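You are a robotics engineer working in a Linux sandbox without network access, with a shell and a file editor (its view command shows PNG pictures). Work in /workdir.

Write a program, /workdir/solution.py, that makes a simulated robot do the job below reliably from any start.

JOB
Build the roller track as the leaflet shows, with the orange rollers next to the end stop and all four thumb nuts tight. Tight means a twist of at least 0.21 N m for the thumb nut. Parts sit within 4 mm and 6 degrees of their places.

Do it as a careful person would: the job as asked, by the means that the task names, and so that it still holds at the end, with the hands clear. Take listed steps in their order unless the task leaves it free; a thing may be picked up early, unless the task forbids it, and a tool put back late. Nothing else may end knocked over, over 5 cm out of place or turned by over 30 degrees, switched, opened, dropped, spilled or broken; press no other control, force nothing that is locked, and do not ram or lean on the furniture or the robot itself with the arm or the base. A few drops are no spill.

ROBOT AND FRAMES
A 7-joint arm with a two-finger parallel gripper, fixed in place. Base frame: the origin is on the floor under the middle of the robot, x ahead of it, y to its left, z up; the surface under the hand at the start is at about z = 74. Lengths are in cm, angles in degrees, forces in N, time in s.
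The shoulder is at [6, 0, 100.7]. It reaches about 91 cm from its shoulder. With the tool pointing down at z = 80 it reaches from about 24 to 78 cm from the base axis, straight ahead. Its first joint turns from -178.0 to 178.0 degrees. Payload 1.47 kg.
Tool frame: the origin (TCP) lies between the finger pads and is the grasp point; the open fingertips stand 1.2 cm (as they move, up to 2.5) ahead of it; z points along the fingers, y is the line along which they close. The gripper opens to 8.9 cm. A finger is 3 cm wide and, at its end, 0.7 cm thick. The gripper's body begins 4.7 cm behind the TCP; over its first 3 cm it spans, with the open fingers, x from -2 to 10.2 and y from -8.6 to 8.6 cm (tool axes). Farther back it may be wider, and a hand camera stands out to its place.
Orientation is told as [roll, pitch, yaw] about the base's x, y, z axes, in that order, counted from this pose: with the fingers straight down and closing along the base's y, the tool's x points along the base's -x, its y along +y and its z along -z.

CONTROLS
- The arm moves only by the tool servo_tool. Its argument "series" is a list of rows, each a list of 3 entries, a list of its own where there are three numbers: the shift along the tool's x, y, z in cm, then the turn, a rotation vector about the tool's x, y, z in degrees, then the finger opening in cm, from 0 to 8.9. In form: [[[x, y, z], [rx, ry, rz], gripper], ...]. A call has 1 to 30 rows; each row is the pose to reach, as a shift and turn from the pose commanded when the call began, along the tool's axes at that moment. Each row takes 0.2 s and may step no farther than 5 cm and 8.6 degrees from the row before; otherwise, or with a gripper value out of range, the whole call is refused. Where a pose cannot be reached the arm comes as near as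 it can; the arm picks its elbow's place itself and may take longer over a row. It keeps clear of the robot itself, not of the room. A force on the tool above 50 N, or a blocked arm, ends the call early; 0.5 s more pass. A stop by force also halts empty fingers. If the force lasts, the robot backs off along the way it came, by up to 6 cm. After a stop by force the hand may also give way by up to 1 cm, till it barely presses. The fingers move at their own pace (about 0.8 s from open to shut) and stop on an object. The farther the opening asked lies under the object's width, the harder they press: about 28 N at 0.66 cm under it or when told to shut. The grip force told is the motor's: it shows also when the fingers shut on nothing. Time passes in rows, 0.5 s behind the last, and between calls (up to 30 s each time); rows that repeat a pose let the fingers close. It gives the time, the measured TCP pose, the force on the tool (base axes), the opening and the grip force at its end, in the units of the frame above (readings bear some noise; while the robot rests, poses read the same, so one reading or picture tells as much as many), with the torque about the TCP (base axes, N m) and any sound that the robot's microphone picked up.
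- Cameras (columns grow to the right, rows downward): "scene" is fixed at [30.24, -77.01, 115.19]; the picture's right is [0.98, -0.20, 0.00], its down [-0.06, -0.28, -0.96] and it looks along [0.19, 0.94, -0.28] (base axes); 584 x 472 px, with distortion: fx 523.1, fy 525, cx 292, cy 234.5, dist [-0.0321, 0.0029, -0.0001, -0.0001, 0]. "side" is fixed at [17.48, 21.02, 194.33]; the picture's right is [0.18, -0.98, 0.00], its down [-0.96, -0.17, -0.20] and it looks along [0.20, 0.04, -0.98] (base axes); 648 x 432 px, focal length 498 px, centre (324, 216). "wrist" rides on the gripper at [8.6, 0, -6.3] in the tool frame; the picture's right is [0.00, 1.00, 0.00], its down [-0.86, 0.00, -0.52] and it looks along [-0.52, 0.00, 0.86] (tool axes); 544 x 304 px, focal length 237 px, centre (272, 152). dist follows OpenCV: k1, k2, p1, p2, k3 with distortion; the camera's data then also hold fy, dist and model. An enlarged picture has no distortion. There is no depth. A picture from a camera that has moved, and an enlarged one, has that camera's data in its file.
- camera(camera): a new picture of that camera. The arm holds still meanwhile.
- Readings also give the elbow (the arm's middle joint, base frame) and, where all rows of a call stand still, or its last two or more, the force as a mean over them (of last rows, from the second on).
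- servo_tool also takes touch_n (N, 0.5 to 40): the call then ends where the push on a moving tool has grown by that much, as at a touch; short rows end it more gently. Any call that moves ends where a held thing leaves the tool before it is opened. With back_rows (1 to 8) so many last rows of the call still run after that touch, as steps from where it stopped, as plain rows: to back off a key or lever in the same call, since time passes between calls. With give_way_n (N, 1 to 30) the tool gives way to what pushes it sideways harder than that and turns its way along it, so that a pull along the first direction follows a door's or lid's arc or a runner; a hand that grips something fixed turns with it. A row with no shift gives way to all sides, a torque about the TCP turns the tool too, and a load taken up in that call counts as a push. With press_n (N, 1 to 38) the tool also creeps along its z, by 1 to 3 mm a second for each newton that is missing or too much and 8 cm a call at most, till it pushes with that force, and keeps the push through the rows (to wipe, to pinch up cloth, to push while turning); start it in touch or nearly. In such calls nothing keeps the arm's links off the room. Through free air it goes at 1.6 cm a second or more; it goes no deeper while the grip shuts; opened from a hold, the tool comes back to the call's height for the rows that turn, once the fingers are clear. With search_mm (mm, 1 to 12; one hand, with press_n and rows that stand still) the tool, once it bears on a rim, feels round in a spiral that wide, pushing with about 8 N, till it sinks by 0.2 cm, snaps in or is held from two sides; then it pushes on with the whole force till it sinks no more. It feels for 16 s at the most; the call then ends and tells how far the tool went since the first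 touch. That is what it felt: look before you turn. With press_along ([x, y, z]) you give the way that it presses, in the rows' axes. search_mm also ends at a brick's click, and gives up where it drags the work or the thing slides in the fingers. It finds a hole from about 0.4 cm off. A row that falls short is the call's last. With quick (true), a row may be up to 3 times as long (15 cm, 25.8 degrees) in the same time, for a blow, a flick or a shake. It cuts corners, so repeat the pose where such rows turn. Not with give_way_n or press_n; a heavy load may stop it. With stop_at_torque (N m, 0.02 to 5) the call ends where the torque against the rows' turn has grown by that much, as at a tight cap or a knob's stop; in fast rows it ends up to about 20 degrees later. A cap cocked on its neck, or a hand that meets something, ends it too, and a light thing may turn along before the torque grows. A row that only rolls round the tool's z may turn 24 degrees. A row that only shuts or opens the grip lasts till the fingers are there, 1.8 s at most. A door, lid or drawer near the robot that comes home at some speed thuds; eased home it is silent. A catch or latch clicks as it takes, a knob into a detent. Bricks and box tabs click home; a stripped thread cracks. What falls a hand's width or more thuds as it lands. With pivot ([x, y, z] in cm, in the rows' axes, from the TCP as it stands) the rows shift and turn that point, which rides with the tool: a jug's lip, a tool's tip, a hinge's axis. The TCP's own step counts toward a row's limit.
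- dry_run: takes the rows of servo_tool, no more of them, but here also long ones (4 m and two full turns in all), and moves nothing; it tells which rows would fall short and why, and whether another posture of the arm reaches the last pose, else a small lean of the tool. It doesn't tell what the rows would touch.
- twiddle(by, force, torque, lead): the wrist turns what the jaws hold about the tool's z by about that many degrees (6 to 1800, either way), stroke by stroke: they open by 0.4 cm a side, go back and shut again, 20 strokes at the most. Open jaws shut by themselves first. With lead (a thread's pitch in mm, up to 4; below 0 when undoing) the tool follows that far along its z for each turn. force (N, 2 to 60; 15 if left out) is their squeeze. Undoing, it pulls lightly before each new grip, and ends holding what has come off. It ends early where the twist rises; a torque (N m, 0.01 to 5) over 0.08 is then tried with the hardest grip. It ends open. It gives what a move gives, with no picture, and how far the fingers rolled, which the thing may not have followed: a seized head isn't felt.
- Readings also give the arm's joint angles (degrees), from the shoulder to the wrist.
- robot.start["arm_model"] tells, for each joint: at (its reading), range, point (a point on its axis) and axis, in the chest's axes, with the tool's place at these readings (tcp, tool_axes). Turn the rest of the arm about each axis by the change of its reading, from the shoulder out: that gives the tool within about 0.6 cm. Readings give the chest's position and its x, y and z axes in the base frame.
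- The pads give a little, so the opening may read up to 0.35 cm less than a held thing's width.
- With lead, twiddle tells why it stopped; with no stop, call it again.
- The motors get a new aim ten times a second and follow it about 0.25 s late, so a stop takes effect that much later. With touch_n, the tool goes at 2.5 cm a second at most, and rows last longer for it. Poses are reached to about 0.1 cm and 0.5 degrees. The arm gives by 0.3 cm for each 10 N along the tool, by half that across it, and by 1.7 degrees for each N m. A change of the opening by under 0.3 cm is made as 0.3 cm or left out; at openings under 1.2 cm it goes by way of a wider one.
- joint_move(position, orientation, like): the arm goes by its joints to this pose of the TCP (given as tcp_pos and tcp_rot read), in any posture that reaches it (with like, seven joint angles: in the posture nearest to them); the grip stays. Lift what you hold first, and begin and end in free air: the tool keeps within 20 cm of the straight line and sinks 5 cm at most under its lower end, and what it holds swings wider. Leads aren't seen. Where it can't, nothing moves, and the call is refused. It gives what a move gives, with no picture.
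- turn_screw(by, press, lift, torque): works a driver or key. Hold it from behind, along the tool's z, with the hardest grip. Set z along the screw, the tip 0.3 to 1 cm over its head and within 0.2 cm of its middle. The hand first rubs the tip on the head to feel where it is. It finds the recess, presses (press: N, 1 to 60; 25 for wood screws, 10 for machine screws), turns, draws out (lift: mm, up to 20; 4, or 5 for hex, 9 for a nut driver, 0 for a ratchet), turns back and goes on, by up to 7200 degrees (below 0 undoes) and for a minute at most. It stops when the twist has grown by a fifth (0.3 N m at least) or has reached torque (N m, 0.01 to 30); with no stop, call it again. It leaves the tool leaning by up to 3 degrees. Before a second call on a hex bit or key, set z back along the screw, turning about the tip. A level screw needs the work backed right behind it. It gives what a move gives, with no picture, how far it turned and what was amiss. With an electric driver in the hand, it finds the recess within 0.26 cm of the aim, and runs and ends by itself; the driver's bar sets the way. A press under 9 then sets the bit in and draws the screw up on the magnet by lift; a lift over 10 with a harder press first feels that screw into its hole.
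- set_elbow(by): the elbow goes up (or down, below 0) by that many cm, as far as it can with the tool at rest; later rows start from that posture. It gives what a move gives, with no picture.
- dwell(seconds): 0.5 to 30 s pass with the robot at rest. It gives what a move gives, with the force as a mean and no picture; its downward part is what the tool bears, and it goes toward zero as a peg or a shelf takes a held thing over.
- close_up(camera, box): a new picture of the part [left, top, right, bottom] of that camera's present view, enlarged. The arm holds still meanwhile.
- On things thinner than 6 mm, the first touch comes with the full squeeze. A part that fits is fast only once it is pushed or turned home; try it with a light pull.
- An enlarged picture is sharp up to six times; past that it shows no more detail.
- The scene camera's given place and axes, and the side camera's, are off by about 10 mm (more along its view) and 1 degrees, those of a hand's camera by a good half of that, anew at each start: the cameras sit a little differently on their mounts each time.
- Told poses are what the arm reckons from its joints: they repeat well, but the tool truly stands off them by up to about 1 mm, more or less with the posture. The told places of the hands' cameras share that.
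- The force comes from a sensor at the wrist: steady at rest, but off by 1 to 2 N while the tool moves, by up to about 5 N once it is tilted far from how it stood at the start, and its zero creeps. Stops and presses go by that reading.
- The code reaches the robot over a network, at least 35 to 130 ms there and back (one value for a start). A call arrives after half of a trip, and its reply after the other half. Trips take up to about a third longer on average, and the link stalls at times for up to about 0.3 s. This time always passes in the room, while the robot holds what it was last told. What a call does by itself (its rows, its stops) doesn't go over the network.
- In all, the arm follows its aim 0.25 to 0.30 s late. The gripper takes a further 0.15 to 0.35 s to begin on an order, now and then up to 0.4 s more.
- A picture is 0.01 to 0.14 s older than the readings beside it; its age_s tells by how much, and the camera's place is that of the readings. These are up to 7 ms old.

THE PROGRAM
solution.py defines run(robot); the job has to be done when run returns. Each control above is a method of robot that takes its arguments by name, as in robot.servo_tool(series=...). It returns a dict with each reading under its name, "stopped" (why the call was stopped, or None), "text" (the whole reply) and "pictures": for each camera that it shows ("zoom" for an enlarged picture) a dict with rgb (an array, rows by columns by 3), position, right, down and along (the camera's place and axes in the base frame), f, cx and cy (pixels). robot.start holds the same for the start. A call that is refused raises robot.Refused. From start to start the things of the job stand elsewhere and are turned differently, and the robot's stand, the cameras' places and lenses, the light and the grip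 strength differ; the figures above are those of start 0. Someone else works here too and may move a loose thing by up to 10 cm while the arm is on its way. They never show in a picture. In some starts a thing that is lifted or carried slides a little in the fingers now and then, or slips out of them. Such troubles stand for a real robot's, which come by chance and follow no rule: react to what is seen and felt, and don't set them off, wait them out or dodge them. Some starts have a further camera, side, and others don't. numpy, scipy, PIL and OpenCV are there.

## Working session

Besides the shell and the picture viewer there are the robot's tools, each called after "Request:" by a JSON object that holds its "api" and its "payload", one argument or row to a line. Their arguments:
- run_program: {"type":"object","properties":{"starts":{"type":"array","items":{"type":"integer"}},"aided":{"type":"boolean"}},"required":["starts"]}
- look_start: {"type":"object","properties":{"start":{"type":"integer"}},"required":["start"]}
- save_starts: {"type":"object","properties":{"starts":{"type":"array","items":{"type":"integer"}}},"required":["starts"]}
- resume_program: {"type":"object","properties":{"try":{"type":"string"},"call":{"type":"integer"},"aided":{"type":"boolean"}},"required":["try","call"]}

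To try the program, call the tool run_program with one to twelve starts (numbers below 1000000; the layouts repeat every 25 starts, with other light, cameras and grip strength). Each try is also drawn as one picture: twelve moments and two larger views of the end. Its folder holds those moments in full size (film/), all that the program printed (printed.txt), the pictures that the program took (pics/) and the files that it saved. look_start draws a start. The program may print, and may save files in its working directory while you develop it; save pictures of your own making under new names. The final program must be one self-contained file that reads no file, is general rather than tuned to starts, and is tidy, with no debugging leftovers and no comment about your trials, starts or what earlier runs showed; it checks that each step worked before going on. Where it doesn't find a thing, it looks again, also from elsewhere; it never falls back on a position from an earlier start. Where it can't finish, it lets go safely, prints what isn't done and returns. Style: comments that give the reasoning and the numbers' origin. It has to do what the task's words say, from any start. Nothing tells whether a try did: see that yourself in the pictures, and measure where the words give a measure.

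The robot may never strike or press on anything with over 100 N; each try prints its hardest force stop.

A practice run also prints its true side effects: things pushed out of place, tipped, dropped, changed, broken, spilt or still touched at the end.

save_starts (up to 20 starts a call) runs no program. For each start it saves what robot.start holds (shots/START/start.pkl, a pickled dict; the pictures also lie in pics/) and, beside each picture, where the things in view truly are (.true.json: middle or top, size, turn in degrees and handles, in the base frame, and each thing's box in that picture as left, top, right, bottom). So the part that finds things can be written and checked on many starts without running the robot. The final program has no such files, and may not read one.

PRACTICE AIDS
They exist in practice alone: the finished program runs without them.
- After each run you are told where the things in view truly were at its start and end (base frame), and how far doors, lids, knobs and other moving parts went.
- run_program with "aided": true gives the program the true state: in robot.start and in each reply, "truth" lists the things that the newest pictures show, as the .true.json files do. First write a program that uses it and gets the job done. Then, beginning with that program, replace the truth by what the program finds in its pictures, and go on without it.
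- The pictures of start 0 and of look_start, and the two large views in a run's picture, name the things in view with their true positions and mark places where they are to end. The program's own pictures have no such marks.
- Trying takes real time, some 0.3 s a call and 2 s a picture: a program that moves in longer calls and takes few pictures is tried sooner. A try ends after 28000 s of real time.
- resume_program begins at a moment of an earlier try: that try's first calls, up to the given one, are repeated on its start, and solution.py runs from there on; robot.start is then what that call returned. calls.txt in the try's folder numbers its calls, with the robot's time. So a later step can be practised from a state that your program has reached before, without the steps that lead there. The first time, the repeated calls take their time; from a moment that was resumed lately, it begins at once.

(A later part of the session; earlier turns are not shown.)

```bash
cd /workdir; grep -B12 -A2 "SAY \[262\]\|SAY \[316\]" runs/044_start101/log.txt | cut -c1-210; echo; grep -B14 -A3 "SAY \[188\]" runs/044_start100/log.txt | cut -c1-210;  grep -B8 "SAY \[248\]" runs/044_start100/log.txt | cut -c1-210
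```

```text
  #249 t536 servo 12  p[ 26.01 -22.98   4.41] F[-0.8, -0.2, -1.9] M[0.02, -0.12, 0.01] w3.61 g28.3 J[-34, 20, -4, 123, 2, 37, -128] 
  #250 t540 servo 15 {'touch_n': 4} p[ 26.   -22.98   1.87] F[-0.5, 0.0, -2.1] M[-0.01, -0.09, 0.0] w3.61 g27.5 J[-34, 23, -4, 123, 2, 34, -128] stopped in row 15: the force on the tool changed by as much as wa
  #251 t541 servo 4  p[ 26.01 -22.97   1.87] F[-0.4, 0.0, -0.1] M[0.0, -0.07, -0.01] w4.26 g0.1 J[-34, 24, -3, 123, 2, 34, -129] 
  #252 t543 servo 7  p[ 25.97 -23.     5.85] F[-0.5, -0.3, 0.2] M[0.05, -0.09, 0.0] w4.26 g0.1 J[-34, 18, -4, 122, 2, 39, -128] 
  #253 t549 servo 27  p[ 26.12 -27.02  25.52] F[-0.7, -0.4, -0.2] M[0.05, -0.11, 0.02] w3.23 g0.1 J[-39, -16, -8, 136, 31, 43, -67] 
RECOGNISE 19 cpu7.9
ERRAND rail (np.float64(0.0), np.float64(1.0), array([ 25.97, -22.96,   0.2 ]), array([ 25.97, -22.96,   1.5 ])) cpu2.5
  #258 t564 servo 15  p[ 25.98 -30.06   5.06] F[-0.4, -0.4, -0.2] M[0.04, -0.06, 0.03] w3.84 g0.0 J[-29, 10, -24, 146, 99, 39, -142] 
MEASURE rail loose [-0.06  0.   -0.03] [ 0. -0.  0.] q0.89 TRUE[ 0.07 -0.06  0.05] yaw-90.0 tilt90
  #260 t566 servo 4  p[ 25.96 -29.72   4.66] F[-1.0, -0.5, -0.5] M[0.05, -0.16, 0.05] w3.84 g0.1 J[-29, 11, -24, 145, 101, 39, -143] 
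  #261 t569 servo 12 {'touch_n': 5} p[ 25.95 -27.14   2.22] F[-0.4, -0.6, -0.4] M[0.06, -0.08, 0.07] w3.84 g0.0 J[-28, 18, -22, 141, 107, 40, -146] 
  #262 t571 servo 4  p[ 25.93 -27.13   2.22] F[-0.7, 0.0, -0.4] M[0.0, -0.11, -0.01] w0.0 g23.0 J[-28, 18, -22, 141, 108, 40, -146] 
SAY [262] Trouble: the rail is not in the fingers
  #263 t572 servo 4  p[ 25.92 -27.13   2.23] F[-0.8, 0.1, -0.4] M[-0.01, -0.12, -0.02] w0.61 g0.1 J[-28, 18, -22, 141, 108, 40, -146] 
  #264 t574 servo 7  p[ 26.   -30.09   5.  ] F[-0.5, -0.2, -0.5] M[0.03, -0.1, 0.02] w0.61 g0.0 J[-29, 10, -25, 146, 100, 40, -143] 
--
STATE 303
  #304 t655 set_e 0 {'by': 30} p[ 35.71 -25.9   32.9 ] F[-0.7, -0.1, -0.1] M[0.01, -0.11, 0.0] w8.89 g0.0 J[4, 17, -60, 87, 11, 81, 52] out of reach, approached as far as the arm can: row 1
  #305 t656 set_e 0 {'by': 30} p[ 35.7  -25.9   32.91] F[-0.4, 0.2, -0.2] M[-0.03, -0.07, -0.01] w8.89 g0.1 J[-14, 12, -36, 87, 3, 80, 58] out of reach, approached as far as the arm can: row 1
  #306 t663 servo 26  p[ 26.03 -27.01  25.6 ] F[-0.5, 0.3, -0.4] M[-0.04, -0.09, -0.04] w3.15 g0.1 J[9, -28, -52, 137, 0, 37, -45] 
RECOGNISE 19 cpu6.5
ERRAND rail (np.float64(0.0), np.float64(1.0), array([ 26.03, -22.83,   0.2 ]), array([ 26.03, -22.83,   1.5 ])) cpu2.2
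  #311 t673 set_e 0 {'by': 30} p[ 26.02 -26.99  25.58] F[-0.7, 0.0, -0.4] M[-0.01, -0.12, -0.02] w3.15 g0.1 J[-11, -20, -35, 137, 17, 39, -58] out of reach, approached as far as the arm can: row 1
  #312 t677 servo 15  p[ 26.04 -29.97   5.04] F[-0.4, -0.2, -0.4] M[0.02, -0.07, 0.02] w3.88 g0.1 J[48, -47, -99, 150, 53, -6, -120] 
MEASURE rail loose [-0.    0.   -0.03] [0.   0.02 0.  ] q0.88 TRUE[0.03 0.01 0.05] yaw-90.0 tilt90
  #314 t678 servo 4  p[ 26.01 -29.6    4.65] F[-0.6, -0.4, -0.4] M[0.05, -0.1, 0.04] w3.88 g0.1 J[49, -48, -100, 150, 52, -8, -120] 
  #315 t681 servo 12 {'touch_n': 5} p[ 26.05 -27.03   2.22] F[-1.1, 0.0, -0.6] M[0.01, -0.17, 0.0] w3.88 g0.0 J[57, -57, -105, 146, 50, -15, -120] 
  #316 t683 servo 4  p[ 26.01 -27.02   2.21] F[-0.8, -0.1, -0.3] M[0.01, -0.12, 0.0] w0.0 g22.7 J[57, -57, -105, 146, 50, -15, -120] 
SAY [316] Trouble: the rail is not in the fingers
  #317 t685 servo 4  p[ 26.01 -27.02   2.22] F[-0.9, -0.1, -0.1] M[0.01, -0.11, 0.0] w0.61 g0.0 J[57, -57, -105, 146, 50, -15, -120] 
  #318 t687 servo 7  p[ 26.03 -29.89   5.03] F[-0.8, -0.2, -0.4] M[0.02, -0.12, 0.01] w0.61 g0.0 J[48, -47, -99, 151, 51, -7, -118] 

MEASURE rail loose [ 0.01  0.   -0.01] [0.   0.04 0.  ] q0.99 TRUE[-0.07  0.04 -0.03] yaw-34.0 tilt90
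  #174 t355 servo 4  p[-2.75 -1.6   7.  ] F[-0.5, -0.4, 0.3] M[0.07, -0.07, -0.01] w4.76 g0.1 J[47, 23, -10, 113, 6, 44, 67] 
  #175 t358 servo 12 {'touch_n': 5} p[-2.67 -1.57  3.44] F[-0.6, -0.4, -0.1] M[0.06, -0.09, 0.0] w4.76 g0.0 J[47, 27, -10, 114, 7, 40, 67] 
  #176 t360 servo 4  p[-2.67 -1.57  3.46] F[-0.8, -0.5, 0.3] M[0.1, -0.08, 0.02] w3.59 g27.7 J[47, 27, -10, 114, 7, 40, 67] 
INSPECT rail [-0.   -0.01  0.01] [ 0.   -0.   -0.12] q0.97 TRUE[-0.12  0.11 -0.08] yaw-34.0 tilt90
  #178 t366 servo 27  p[-29.97  -5.01   5.12] F[-0.4, -0.4, -1.7] M[0.06, -0.07, 0.0] w3.59 g27.8 J[61, 25, 6, 113, -4, 42, 25] 
  #179 t370 servo 15 {'touch_n': 4} p[-30.    -4.86   2.68] F[-0.3, -0.6, -1.1] M[0.12, -0.13, -0.02] w3.59 g27.8 J[62, 28, 6, 114, -5, 39, 26] stopped in row 15: the force on the tool changed by as much as was
  #180 t372 servo 4  p[-30.02  -4.95   2.65] F[-0.4, -0.6, -0.2] M[0.09, -0.05, -0.01] w4.17 g0.0 J[62, 28, 6, 114, -5, 38, 26] 
  #181 t374 servo 7  p[-30.06  -4.98   6.6 ] F[-0.7, 0.1, 0.1] M[0.0, -0.1, -0.01] w4.17 g0.1 J[61, 23, 7, 113, -4, 44, 25] 
  #182 t380 servo 27  p[-25.85  -4.84  25.67] F[0.0, -0.3, 0.2] M[0.03, -0.02, -0.02] w3.16 g0.0 J[43, 5, 8, 110, 34, 66, -98] 
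RECOGNISE 19 cpu12.6
ERRAND rail (np.float64(0.0), np.float64(1.0), array([-29.92,  -5.06,   0.2 ]), array([-29.92,  -5.06,   1.5 ])) cpu3.3
  #187 t400 servo 15  p[-23.85  -4.55   5.54] F[0.2, 6.6, 21.8] M[-2.15, -0.74, 0.23] w3.82 g0.2 J[38, 29, 5, 116, 60, 59, -136] 
  #188 t402 servo 4  p[-23.94  -4.35   5.53] F[-0.1, 13.8, 40.1] M[-4.12, -1.34, 0.42] w3.82 g0.1 J[38, 29, 6, 116, 61, 58, -137] 
SAY [188] Trouble: the arm fell short
  #189 t403 servo 4  p[-23.93  -4.32   5.54] F[1.0, 13.7, 39.6] M[-4.07, -1.29, 0.49] w4.45 g0.1 J[38, 29, 6, 116, 62, 58, -137] 
  #190 t405 servo 7  p[-21.64  -5.55   6.22] F[-12.3, 17.6, 14.6] M[-1.92, -0.9, -0.59] w4.45 g0.2 J[34, 28, 5, 118, 62, 62, -141] 
  #191 t407 servo 5  p[-19.11  -4.51   7.34] F[-0.2, -0.1, 0.2] M[-0.02, -0.04, -0.03] w4.45 g0.1 J[32, 28, 4, 115, 59, 65, -140] 
  #239 t558 servo 27  p[-25.95  -4.92  25.69] F[-0.4, -0.3, 0.2] M[0.03, -0.07, -0.05] w3.16 g0.1 J[39, 5, 13, 110, 33, 66, -98] 
RECOGNISE 19 cpu12.9
ERRAND rail (np.float64(0.0), np.float64(1.0), array([-29.88,  -5.05,   0.2 ]), array([-29.88,  -5.05,   1.5 ])) cpu3.4
  #244 t579 servo 15  p[-22.76  -5.01   5.04] F[-0.4, -0.3, 0.0] M[0.03, -0.04, -0.05] w3.82 g0.1 J[34, 27, 10, 118, 56, 53, -134] 
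MEASURE rail loose [ 0.01  0.   -0.01] [0.   0.01 0.  ] q0.79 TRUE[-0.11  0.08 -0.03] yaw45.0 tilt90
  #246 t580 servo 4  p[-23.18  -5.04   4.62] F[-0.2, -0.8, 0.0] M[0.09, -0.01, -0.08] w3.82 g0.0 J[35, 28, 11, 118, 57, 52, -134] 
  #247 t584 servo 12 {'touch_n': 5} p[-25.59  -5.05   2.28] F[-0.2, 0.0, 0.8] M[-0.06, -0.08, -0.01] w3.82 g0.1 J[36, 31, 12, 118, 59, 48, -136] 
  #248 t586 servo 4  p[-25.59  -5.05   2.29] F[-0.1, 0.0, 0.8] M[-0.06, -0.07, -0.01] w0.0 g23.2 J[36, 31, 12, 118, 59, 48, -136] 
SAY [248] Trouble: the rail is not in the fingers
```

```bash
cd /workdir && ls && wc -l src/* && cat mk.sh && cat src/a_geom.py src/b_parts.py
```

```text
mk.sh
pics
runs
shots
solution.py
src
start0
tmp
  128 src/a_geom.py
  200 src/b_parts.py
  326 src/c_vision.py
  195 src/d_arm.py
  229 src/e_bench.py
  228 src/f_plan.py
  437 src/g_job.py
    4 src/z_main.py
 1747 total
#!/bin/bash
# usage: mk.sh [experiment]  - builds solution.py, with the harness if an experiment is named
cd /workdir
if [ -n "$1" ]; then cat src/[a-y]_*.py tmp/dev.py tmp/$1.py > solution.py; else cat src/[a-z]_*.py > solution.py; fi
python3 -m py_compile solution.py && rm -rf __pycache__
"""Builds the roller track in the leaflet's order: rails, steel rollers, orange rollers,
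end stop, sleeves, guide bars, thumb nuts.

Everything is measured with the wrist camera.  Its mount is first calibrated on the base
plate; then each part is found by colour, located by fitting its edges, measured again in
the fingers just before it goes in, and checked by touch and by sight once it is in.
Lengths are in cm, angles in degrees, forces in N, torques in N m.
"""
import itertools
from contextlib import suppress

import cv2
import numpy as np
from scipy.ndimage import gaussian_filter1d
from scipy.optimize import least_squares
from scipy.spatial.transform import Rotation

X, Y, Z = np.eye(3)
SQUARE_TURNS = np.round(Rotation.create_group('O').as_matrix())  # the 24 ways to lay a box square
inv = np.linalg.inv
norm = np.linalg.norm


class Trouble(Exception):
    """A step went wrong in a way that a fresh look and another go may mend."""


# ---------------------------------------------------------------- poses (4 x 4 matrices)

def rot(vector):
    return Rotation.from_rotvec(np.array(vector, float), degrees=True).as_matrix()


def rotvec(matrix):
    return Rotation.from_matrix(matrix).as_rotvec(degrees=True)


def frame(place=(0, 0, 0), axes=np.eye(3)):
    pose = np.eye(4)
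    pose[:3, :3], pose[:3, 3] = axes, place
    return pose


def shifted(pose, by):
    return frame(pose[:3, 3] + by, pose[:3, :3])


def turned(pose, vector, pivot):
    turn = rot(vector)
    return frame(pivot - turn @ pivot, turn) @ pose


def apply(pose, points):
    return np.asarray(points, float) @ pose[:3, :3].T + pose[:3, 3]


def unit(vectors):
    return vectors / np.maximum(norm(vectors, axis=-1, keepdims=True), 1e-9)


def wrap(angle):
    return (angle + 180) % 360 - 180


def bearing(vector):
    return np.degrees(np.arctan2(vector[1], vector[0]))


def angle_between(a, b):
    return np.degrees(np.arccos(np.clip(unit(a) @ unit(b), -1, 1)))


def gap(a, b):
    """Distance and angle between two poses."""
    return norm(a[:3, 3] - b[:3, 3]), norm(rotvec(a[:3, :3].T @ b[:3, :3]))


def tool_axes(heading, pitch=0.0, roll=0.0):
    """Fingers down and the camera's side towards `heading`; pitch swings the fingers
    towards that side, roll swings them to its left."""
    return rot(Z * heading) @ rot(X * roll) @ rot(-Y * pitch) @ np.diag([1.0, -1, -1])


# ---------------------------------------------------------------- boxes: (pose, half sizes)

def box(x0, x1, y0, y1, z0, z1):
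    low, high = np.array([x0, y0, z0], float), np.array([x1, y1, z1], float)
    return frame((low + high) / 2), abs(high - low) / 2


def placed(pose, boxes):
    return [(pose @ own, half) for own, half in boxes]


def skin(boxes, step=0.7):
    """Points all over the faces of the boxes."""
    points = []
    for pose, half in boxes:
        grid = np.meshgrid(*[np.linspace(-h, h, int(np.ceil(2 * h / step)) + 1) for h in half])
        grid = np.stack(grid, -1).reshape(-1, 3)
        points.append(apply(pose, grid[(abs(grid) > half - 1e-6).any(1)]))
    return np.vstack(points)


def clearances(points, boxes, enough=1.0):
    """The least distance from the points to each box (below 0 inside), up to `enough`."""
    result = np.full(len(boxes), enough)
    low, high = points.min(0) - enough, points.max(0) + enough
    for k, (pose, half) in enumerate(boxes):
        extent = abs(pose[:3, :3]) @ half
        if (pose[:3, 3] + extent > low).all() and (pose[:3, 3] - extent < high).all():
            near = points[points[:, 2] < pose[2, 3] + extent[2] + enough]
            out = abs((near - pose[:3, 3]) @ pose[:3, :3]) - half
            result[k] = (norm(np.maximum(out, 0), axis=1) + np.minimum(out.max(1), 0)).min(initial=enough)
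    return result


def hidden(points, eye, boxes):
    """Which of the points have one of the boxes between them and the eye."""
    result = np.zeros(len(points), bool)
    for pose, half in boxes:
        start = (eye - pose[:3, 3]) @ pose[:3, :3]
        way = (points - eye) @ pose[:3, :3] + 1e-12
        a, b = (-half - start) / way, (half - start) / way
        enter, leave = np.minimum(a, b).max(1), np.maximum(a, b).min(1)
        result |= (enter < leave) & (enter < 0.995) & (leave > 0)
    return result


# ---------------------------------------------------------------- the kit and the hand
# All sizes are the kit's own, measured in enlarged pictures.  A part's frame has its origin
# in the part's middle, x along a long part and z up.  The plate's frame lies in the middle
# of its top face, with x along the arrow.

PLATE_THICKNESS = 0.8
STUD_X, STUD_Y, STUD_HEIGHT = 15.0, 8.5, 9.9
STUDS = [(x, y) for y in (STUD_Y, -STUD_Y) for x in (-STUD_X, STUD_X)]
SLOTS, SLOT_WIDTH, SLOT_DEPTH = 4.6 * (np.arange(6) - 2.5), 0.9, 1.3
RAIL_HEIGHT, SLEEVE_HEIGHT, BAR_HEIGHT, NUT_HEIGHT, STOP_HEIGHT = 3.6, 3.0, 1.6, 1.6, 6.2
ROLLER_RADIUS, ROLLER_AXIS_HEIGHT = 1.35, 2.7
TRAY_THICKNESS = 0.8
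LEAN = rot(-X * 30)  # of the leaflet, which stands behind the plate
ARROW = [(-12, -0.9), (2, -0.9), (2, -2.7), (8, 0), (2, 2.7), (2, 0.9), (-12, 0.9)]


class Shape:
    """The edges by which a thing is located, as sample points with their tangents and the
    normals of the two faces that meet there."""

    def __init__(self, half, core, shiny=False):
        self.half, self.shiny = np.array(half, float), shiny
        self.enough = 0.35 if shiny else 0.48  # share of edges; even from afar a true part shows 0.1 more
        self.core = [(frame(), np.array(core, float))]  # solid: it hides the edges behind it
        self.samples = np.zeros((0, 4, 3))
        self.cylinders = []

    def add(self, *columns):
        self.samples = np.concatenate([self.samples, np.stack(np.broadcast_arrays(*columns), 1)])

    def line(self, a, b, face, other, count=None):
        a, b = np.array(a, float), np.array(b, float)
        share = np.linspace(0.15, 0.85, count or int(np.clip(norm(b - a), 6, 24)))
        self.add(a + share[:, None] * (b - a), unit(b - a), face, other)

    def circle(self, middle, face, radius, rim=False, count=24):
        """A circle on a face: a hole's mouth, or with `rim` the end of a cylinder."""
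        angle = np.linspace(0, 2 * np.pi, count, endpoint=False)[:, None]
        out = np.cos(angle) * Y + np.sin(angle) * np.cross(face, Y)
        self.add(middle + radius * out, np.cross(face, out), face, out if rim else face)

    def block(self, middle=(0, 0, 0), top=True):
        for along in range(3):
            for i, j in itertools.product((-1, 1), repeat=2):
                face, other = i * np.eye(3)[along - 1], j * np.eye(3)[along - 2]
                if top or max(face[2], other[2]) < 1:
                    centre, way = middle + (face + other) * self.half, np.eye(3)[along] * self.half
                    self.line(centre - way, centre + way, face, other)

    def cylinder(self, a, b, radius, count):
        self.cylinders.append((np.array(a, float), np.array(b, float), radius, count))

    def include(self, other, pose):
        point, *directions = other.samples.transpose(1, 0, 2)
        self.add(apply(pose, point), *(np.array(directions) @ pose[:3, :3].T))
        self.cylinders += [(apply(pose, a), apply(pose, b), *rest) for a, b, *rest in other.cylinders]
        self.core += placed(pose, other.core)

    def edges(self, pose, eye, screens):
        """Points and tangents of the edges that the eye sees, in the thing's own frame."""
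        own_eye = apply(inv(pose), eye)
        point, tangent, face, other = self.samples.transpose(1, 0, 2)
        sight = unit(own_eye - point)
        facing = np.maximum((face * sight).sum(1), (other * sight).sum(1)) > 0.03
        points, tangents = [point[facing]], [tangent[facing]]
        for a, b, radius, count in self.cylinders:  # a cylinder's outline depends on the eye
            axis = unit(b - a)
            across = own_eye - a - (own_eye - a) @ axis * axis
            if norm(across) > 1.5 * radius:
                sine = radius / norm(across)
                for side in (-1, 1):
                    out = sine * unit(across) + side * np.sqrt(1 - sine ** 2) * np.cross(axis, unit(across))
                    points.append(a + np.linspace(0.1, 0.9, count)[:, None] * (b - a) + radius * out)
                    tangents.append(np.tile(axis, (count, 1)))
        points, tangents = np.vstack(points), np.vstack(tangents)
        seen = ~hidden(apply(pose, points), eye, list(screens) + placed(pose, self.core))
        return points[seen], tangents[seen]


def plate_shape():
    shape = Shape((17, 10, PLATE_THICKNESS / 2), (0, 0, 0))
    shape.block(middle=-Z * PLATE_THICKNESS / 2)
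    for a, b in zip(ARROW, ARROW[1:] + ARROW[:1]):
        shape.line((*a, 0.02), (*b, 0.02), Z, Z, count=20)
    for x, y in STUDS:
        shape.cylinder((x, y, 0), (x, y, STUD_HEIGHT), 0.4, 12)
    return shape


def leaflet_shape():
    """The foot of the leaflet, which is 42 wide, and the lower part of its sides."""
    shape, face = Shape((21, 0, 0), (0, 0, 0)), LEAN @ -Y
    shape.line(-28 * X, 28 * X, face, face, count=40)  # its samples span the middle 70 %
    for end in (21 * X, -21 * X):
        shape.line(end, end + LEAN @ Z * 9, face, face, count=20)
    return shape


def teeth_shape(face):
    """Where the slots cross a rail's top; with its chamfers a slot is 1.4 wide."""
    shape = Shape((16.5, 1.0, RAIL_HEIGHT / 2), (0, 0, 0))
    for x in np.r_[SLOTS - 0.7, SLOTS + 0.7]:
        shape.line(face * RAIL_HEIGHT / 2 + (x, -1, 0), face * RAIL_HEIGHT / 2 + (x, 1, 0), face, face)
    return shape


def rail_shape(toppled=False):
    top = RAIL_HEIGHT / 2
    shape = Shape((16.5, 1.0, top), (16.4, 0.9, top - 0.1))
    shape.block(top=False)
    shape.include(teeth_shape(Z), np.eye(4))
    for side in (-1, 1):
        shape.line((16.5 * side, -1, top), (16.5 * side, 1, top), Z, Z)
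        for a, b in zip([-16.5, *(SLOTS + 0.7)], [*(SLOTS - 0.7), 16.5]):
            shape.line((a, side, top), (b, side, top), Z, side * Y)
    for x, face in itertools.product((-STUD_X, STUD_X), (Z, -Z)):
        shape.circle(x * X + top * face, face, 0.46)
    for x, side in itertools.product(SLOTS, (Y, -Y)) if toppled else ():  # it shows the slots' outline
        outline = side + np.array([(x + i * SLOT_WIDTH / 2, 0, top - depth)
                                   for i, depth in ((-1, 0.3), (-1, SLOT_DEPTH), (1, SLOT_DEPTH), (1, 0.3))])
        for a, b in zip(outline, outline[1:]):
            shape.line(a, b, side, side)
    return shape


def bar_shape():
    shape = Shape((16.5, 1.1, BAR_HEIGHT / 2), (16.4, 1.0, 0.7))
    shape.block()
    for x, face in itertools.product((-STUD_X, STUD_X), (Z, -Z)):
        shape.circle(x * X + BAR_HEIGHT / 2 * face, face, 0.46)
    return shape


def stop_shape():
    shape = Shape((6.0, 0.8, STOP_HEIGHT / 2), (5.9, 0.7, 3.0))
    shape.block()
    return shape


def roller_shape(axle=0.4, body=1.39, shiny=False):
    shape = Shape((9.3, ROLLER_RADIUS, ROLLER_RADIUS), (7.2, 0.9, 0.9), shiny)
    shape.cylinder(-7.1 * X, 7.1 * X, body, 16)
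    for end in (X, -X):
        shape.circle(7.1 * end, end, 1.39, rim=True)
        shape.circle(7.3 * end, end, 1.1, rim=True)  # the chamfer ends at the black bearing
        shape.cylinder(7.5 * end, 9.2 * end, axle, 8)
        shape.circle(9.3 * end, end, axle, rim=True, count=12)
    return shape


def ring_shape(radius, height, bore, collar=0.0):
    """A sleeve, or a nut's head, which stands on a narrow collar."""
    shape = Shape((radius, radius, height / 2), (0.65 * radius, 0.65 * radius, height / 2 - collar - 0.1))
    top, bottom = Z * height / 2, Z * (collar - height / 2)
    shape.cylinder(bottom, top, radius, 8)
    for middle, face in ((top, Z), (bottom, -Z)):
        shape.circle(middle, face, radius, rim=True, count=36)
        shape.circle(middle, face, bore)
    return shape


PLATE, LEAFLET = plate_shape(), leaflet_shape()
# Bright steel mirrors the wood along its outline, so on the bench it looks 0.1 slimmer.
ON_WOOD = {'steel roller': roller_shape(0.3, 1.29, True), 'orange roller': roller_shape(0.3, 1.39, True)}
SHAPES = {'rail': rail_shape(), 'steel roller': roller_shape(), 'orange roller': roller_shape(),
          'end stop': stop_shape(), 'sleeve': ring_shape(1.0, SLEEVE_HEIGHT, 0.44),
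          'bar': bar_shape(), 'nut': ring_shape(1.48, NUT_HEIGHT, 0.42, 0.5)}
TOPPLED_SHAPES = {**SHAPES, 'rail': rail_shape(toppled=True), 'nut': ring_shape(1.48, NUT_HEIGHT, 0.42, 0.5)}
TOPPLED_SHAPES['nut'].include(ring_shape(0.79, 0.5, 0.42), frame(-0.55 * Z))  # it shows its bright collar
COUNTS = {'rail': 2, 'steel roller': 4, 'orange roller': 2, 'end stop': 1, 'sleeve': 4,
          'bar': 2, 'nut': 4}
RINGS = ('sleeve', 'nut')
ROLLERS = ('steel roller', 'orange roller')


def fingertip(opening):
    """How far the tips stand ahead of the TCP: the fingers swing on links 5.5 long."""
    return np.sqrt(5.5 ** 2 - (opening / 2 - 0.9) ** 2) - 3.0


def finger_boxes(opening):
    tip, boxes = fingertip(opening), []
    for side in (-1, 1):
        pad = side * opening / 2
        boxes += [box(-1.6, 1.6, pad, pad + side * 0.7, tip - 0.9, tip),
                  box(-1.6, 1.6, pad, pad + side * 1.35, tip - 4.0, tip - 0.9),
                  box(-1.6, 1.6, pad, pad + side * 2.3, tip - 5.0, tip - 4.0),
                  box(-1.2, 1.2, pad, pad + side * 3.6, tip - 6.0, tip - 5.0),
                  box(-1.0, 1.0, pad, pad + side * 5.1, tip - 9.0, tip - 6.0)]
    return boxes


HAND = [box(-2.7, 2.7, -5.2, 5.2, -8.0, -4.7), box(-3.8, 3.8, -5.2, 5.2, -15.0, -8.0),
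        box(7.5, 11.8, -1.5, 1.5, -10.8, -5.8),  # the camera
        box(3.0, 8.6, -0.7, 0.7, -13.0, -8.5),  # its stalk
        box(-6.0, -3.0, -2.5, 2.5, -12.5, -8.2),  # the box on the other side
        box(-5.0, 5.0, -5.0, 5.0, -28.0, -15.0)]  # the wrist

HAND_SKIN = skin(HAND, 1.2)
```

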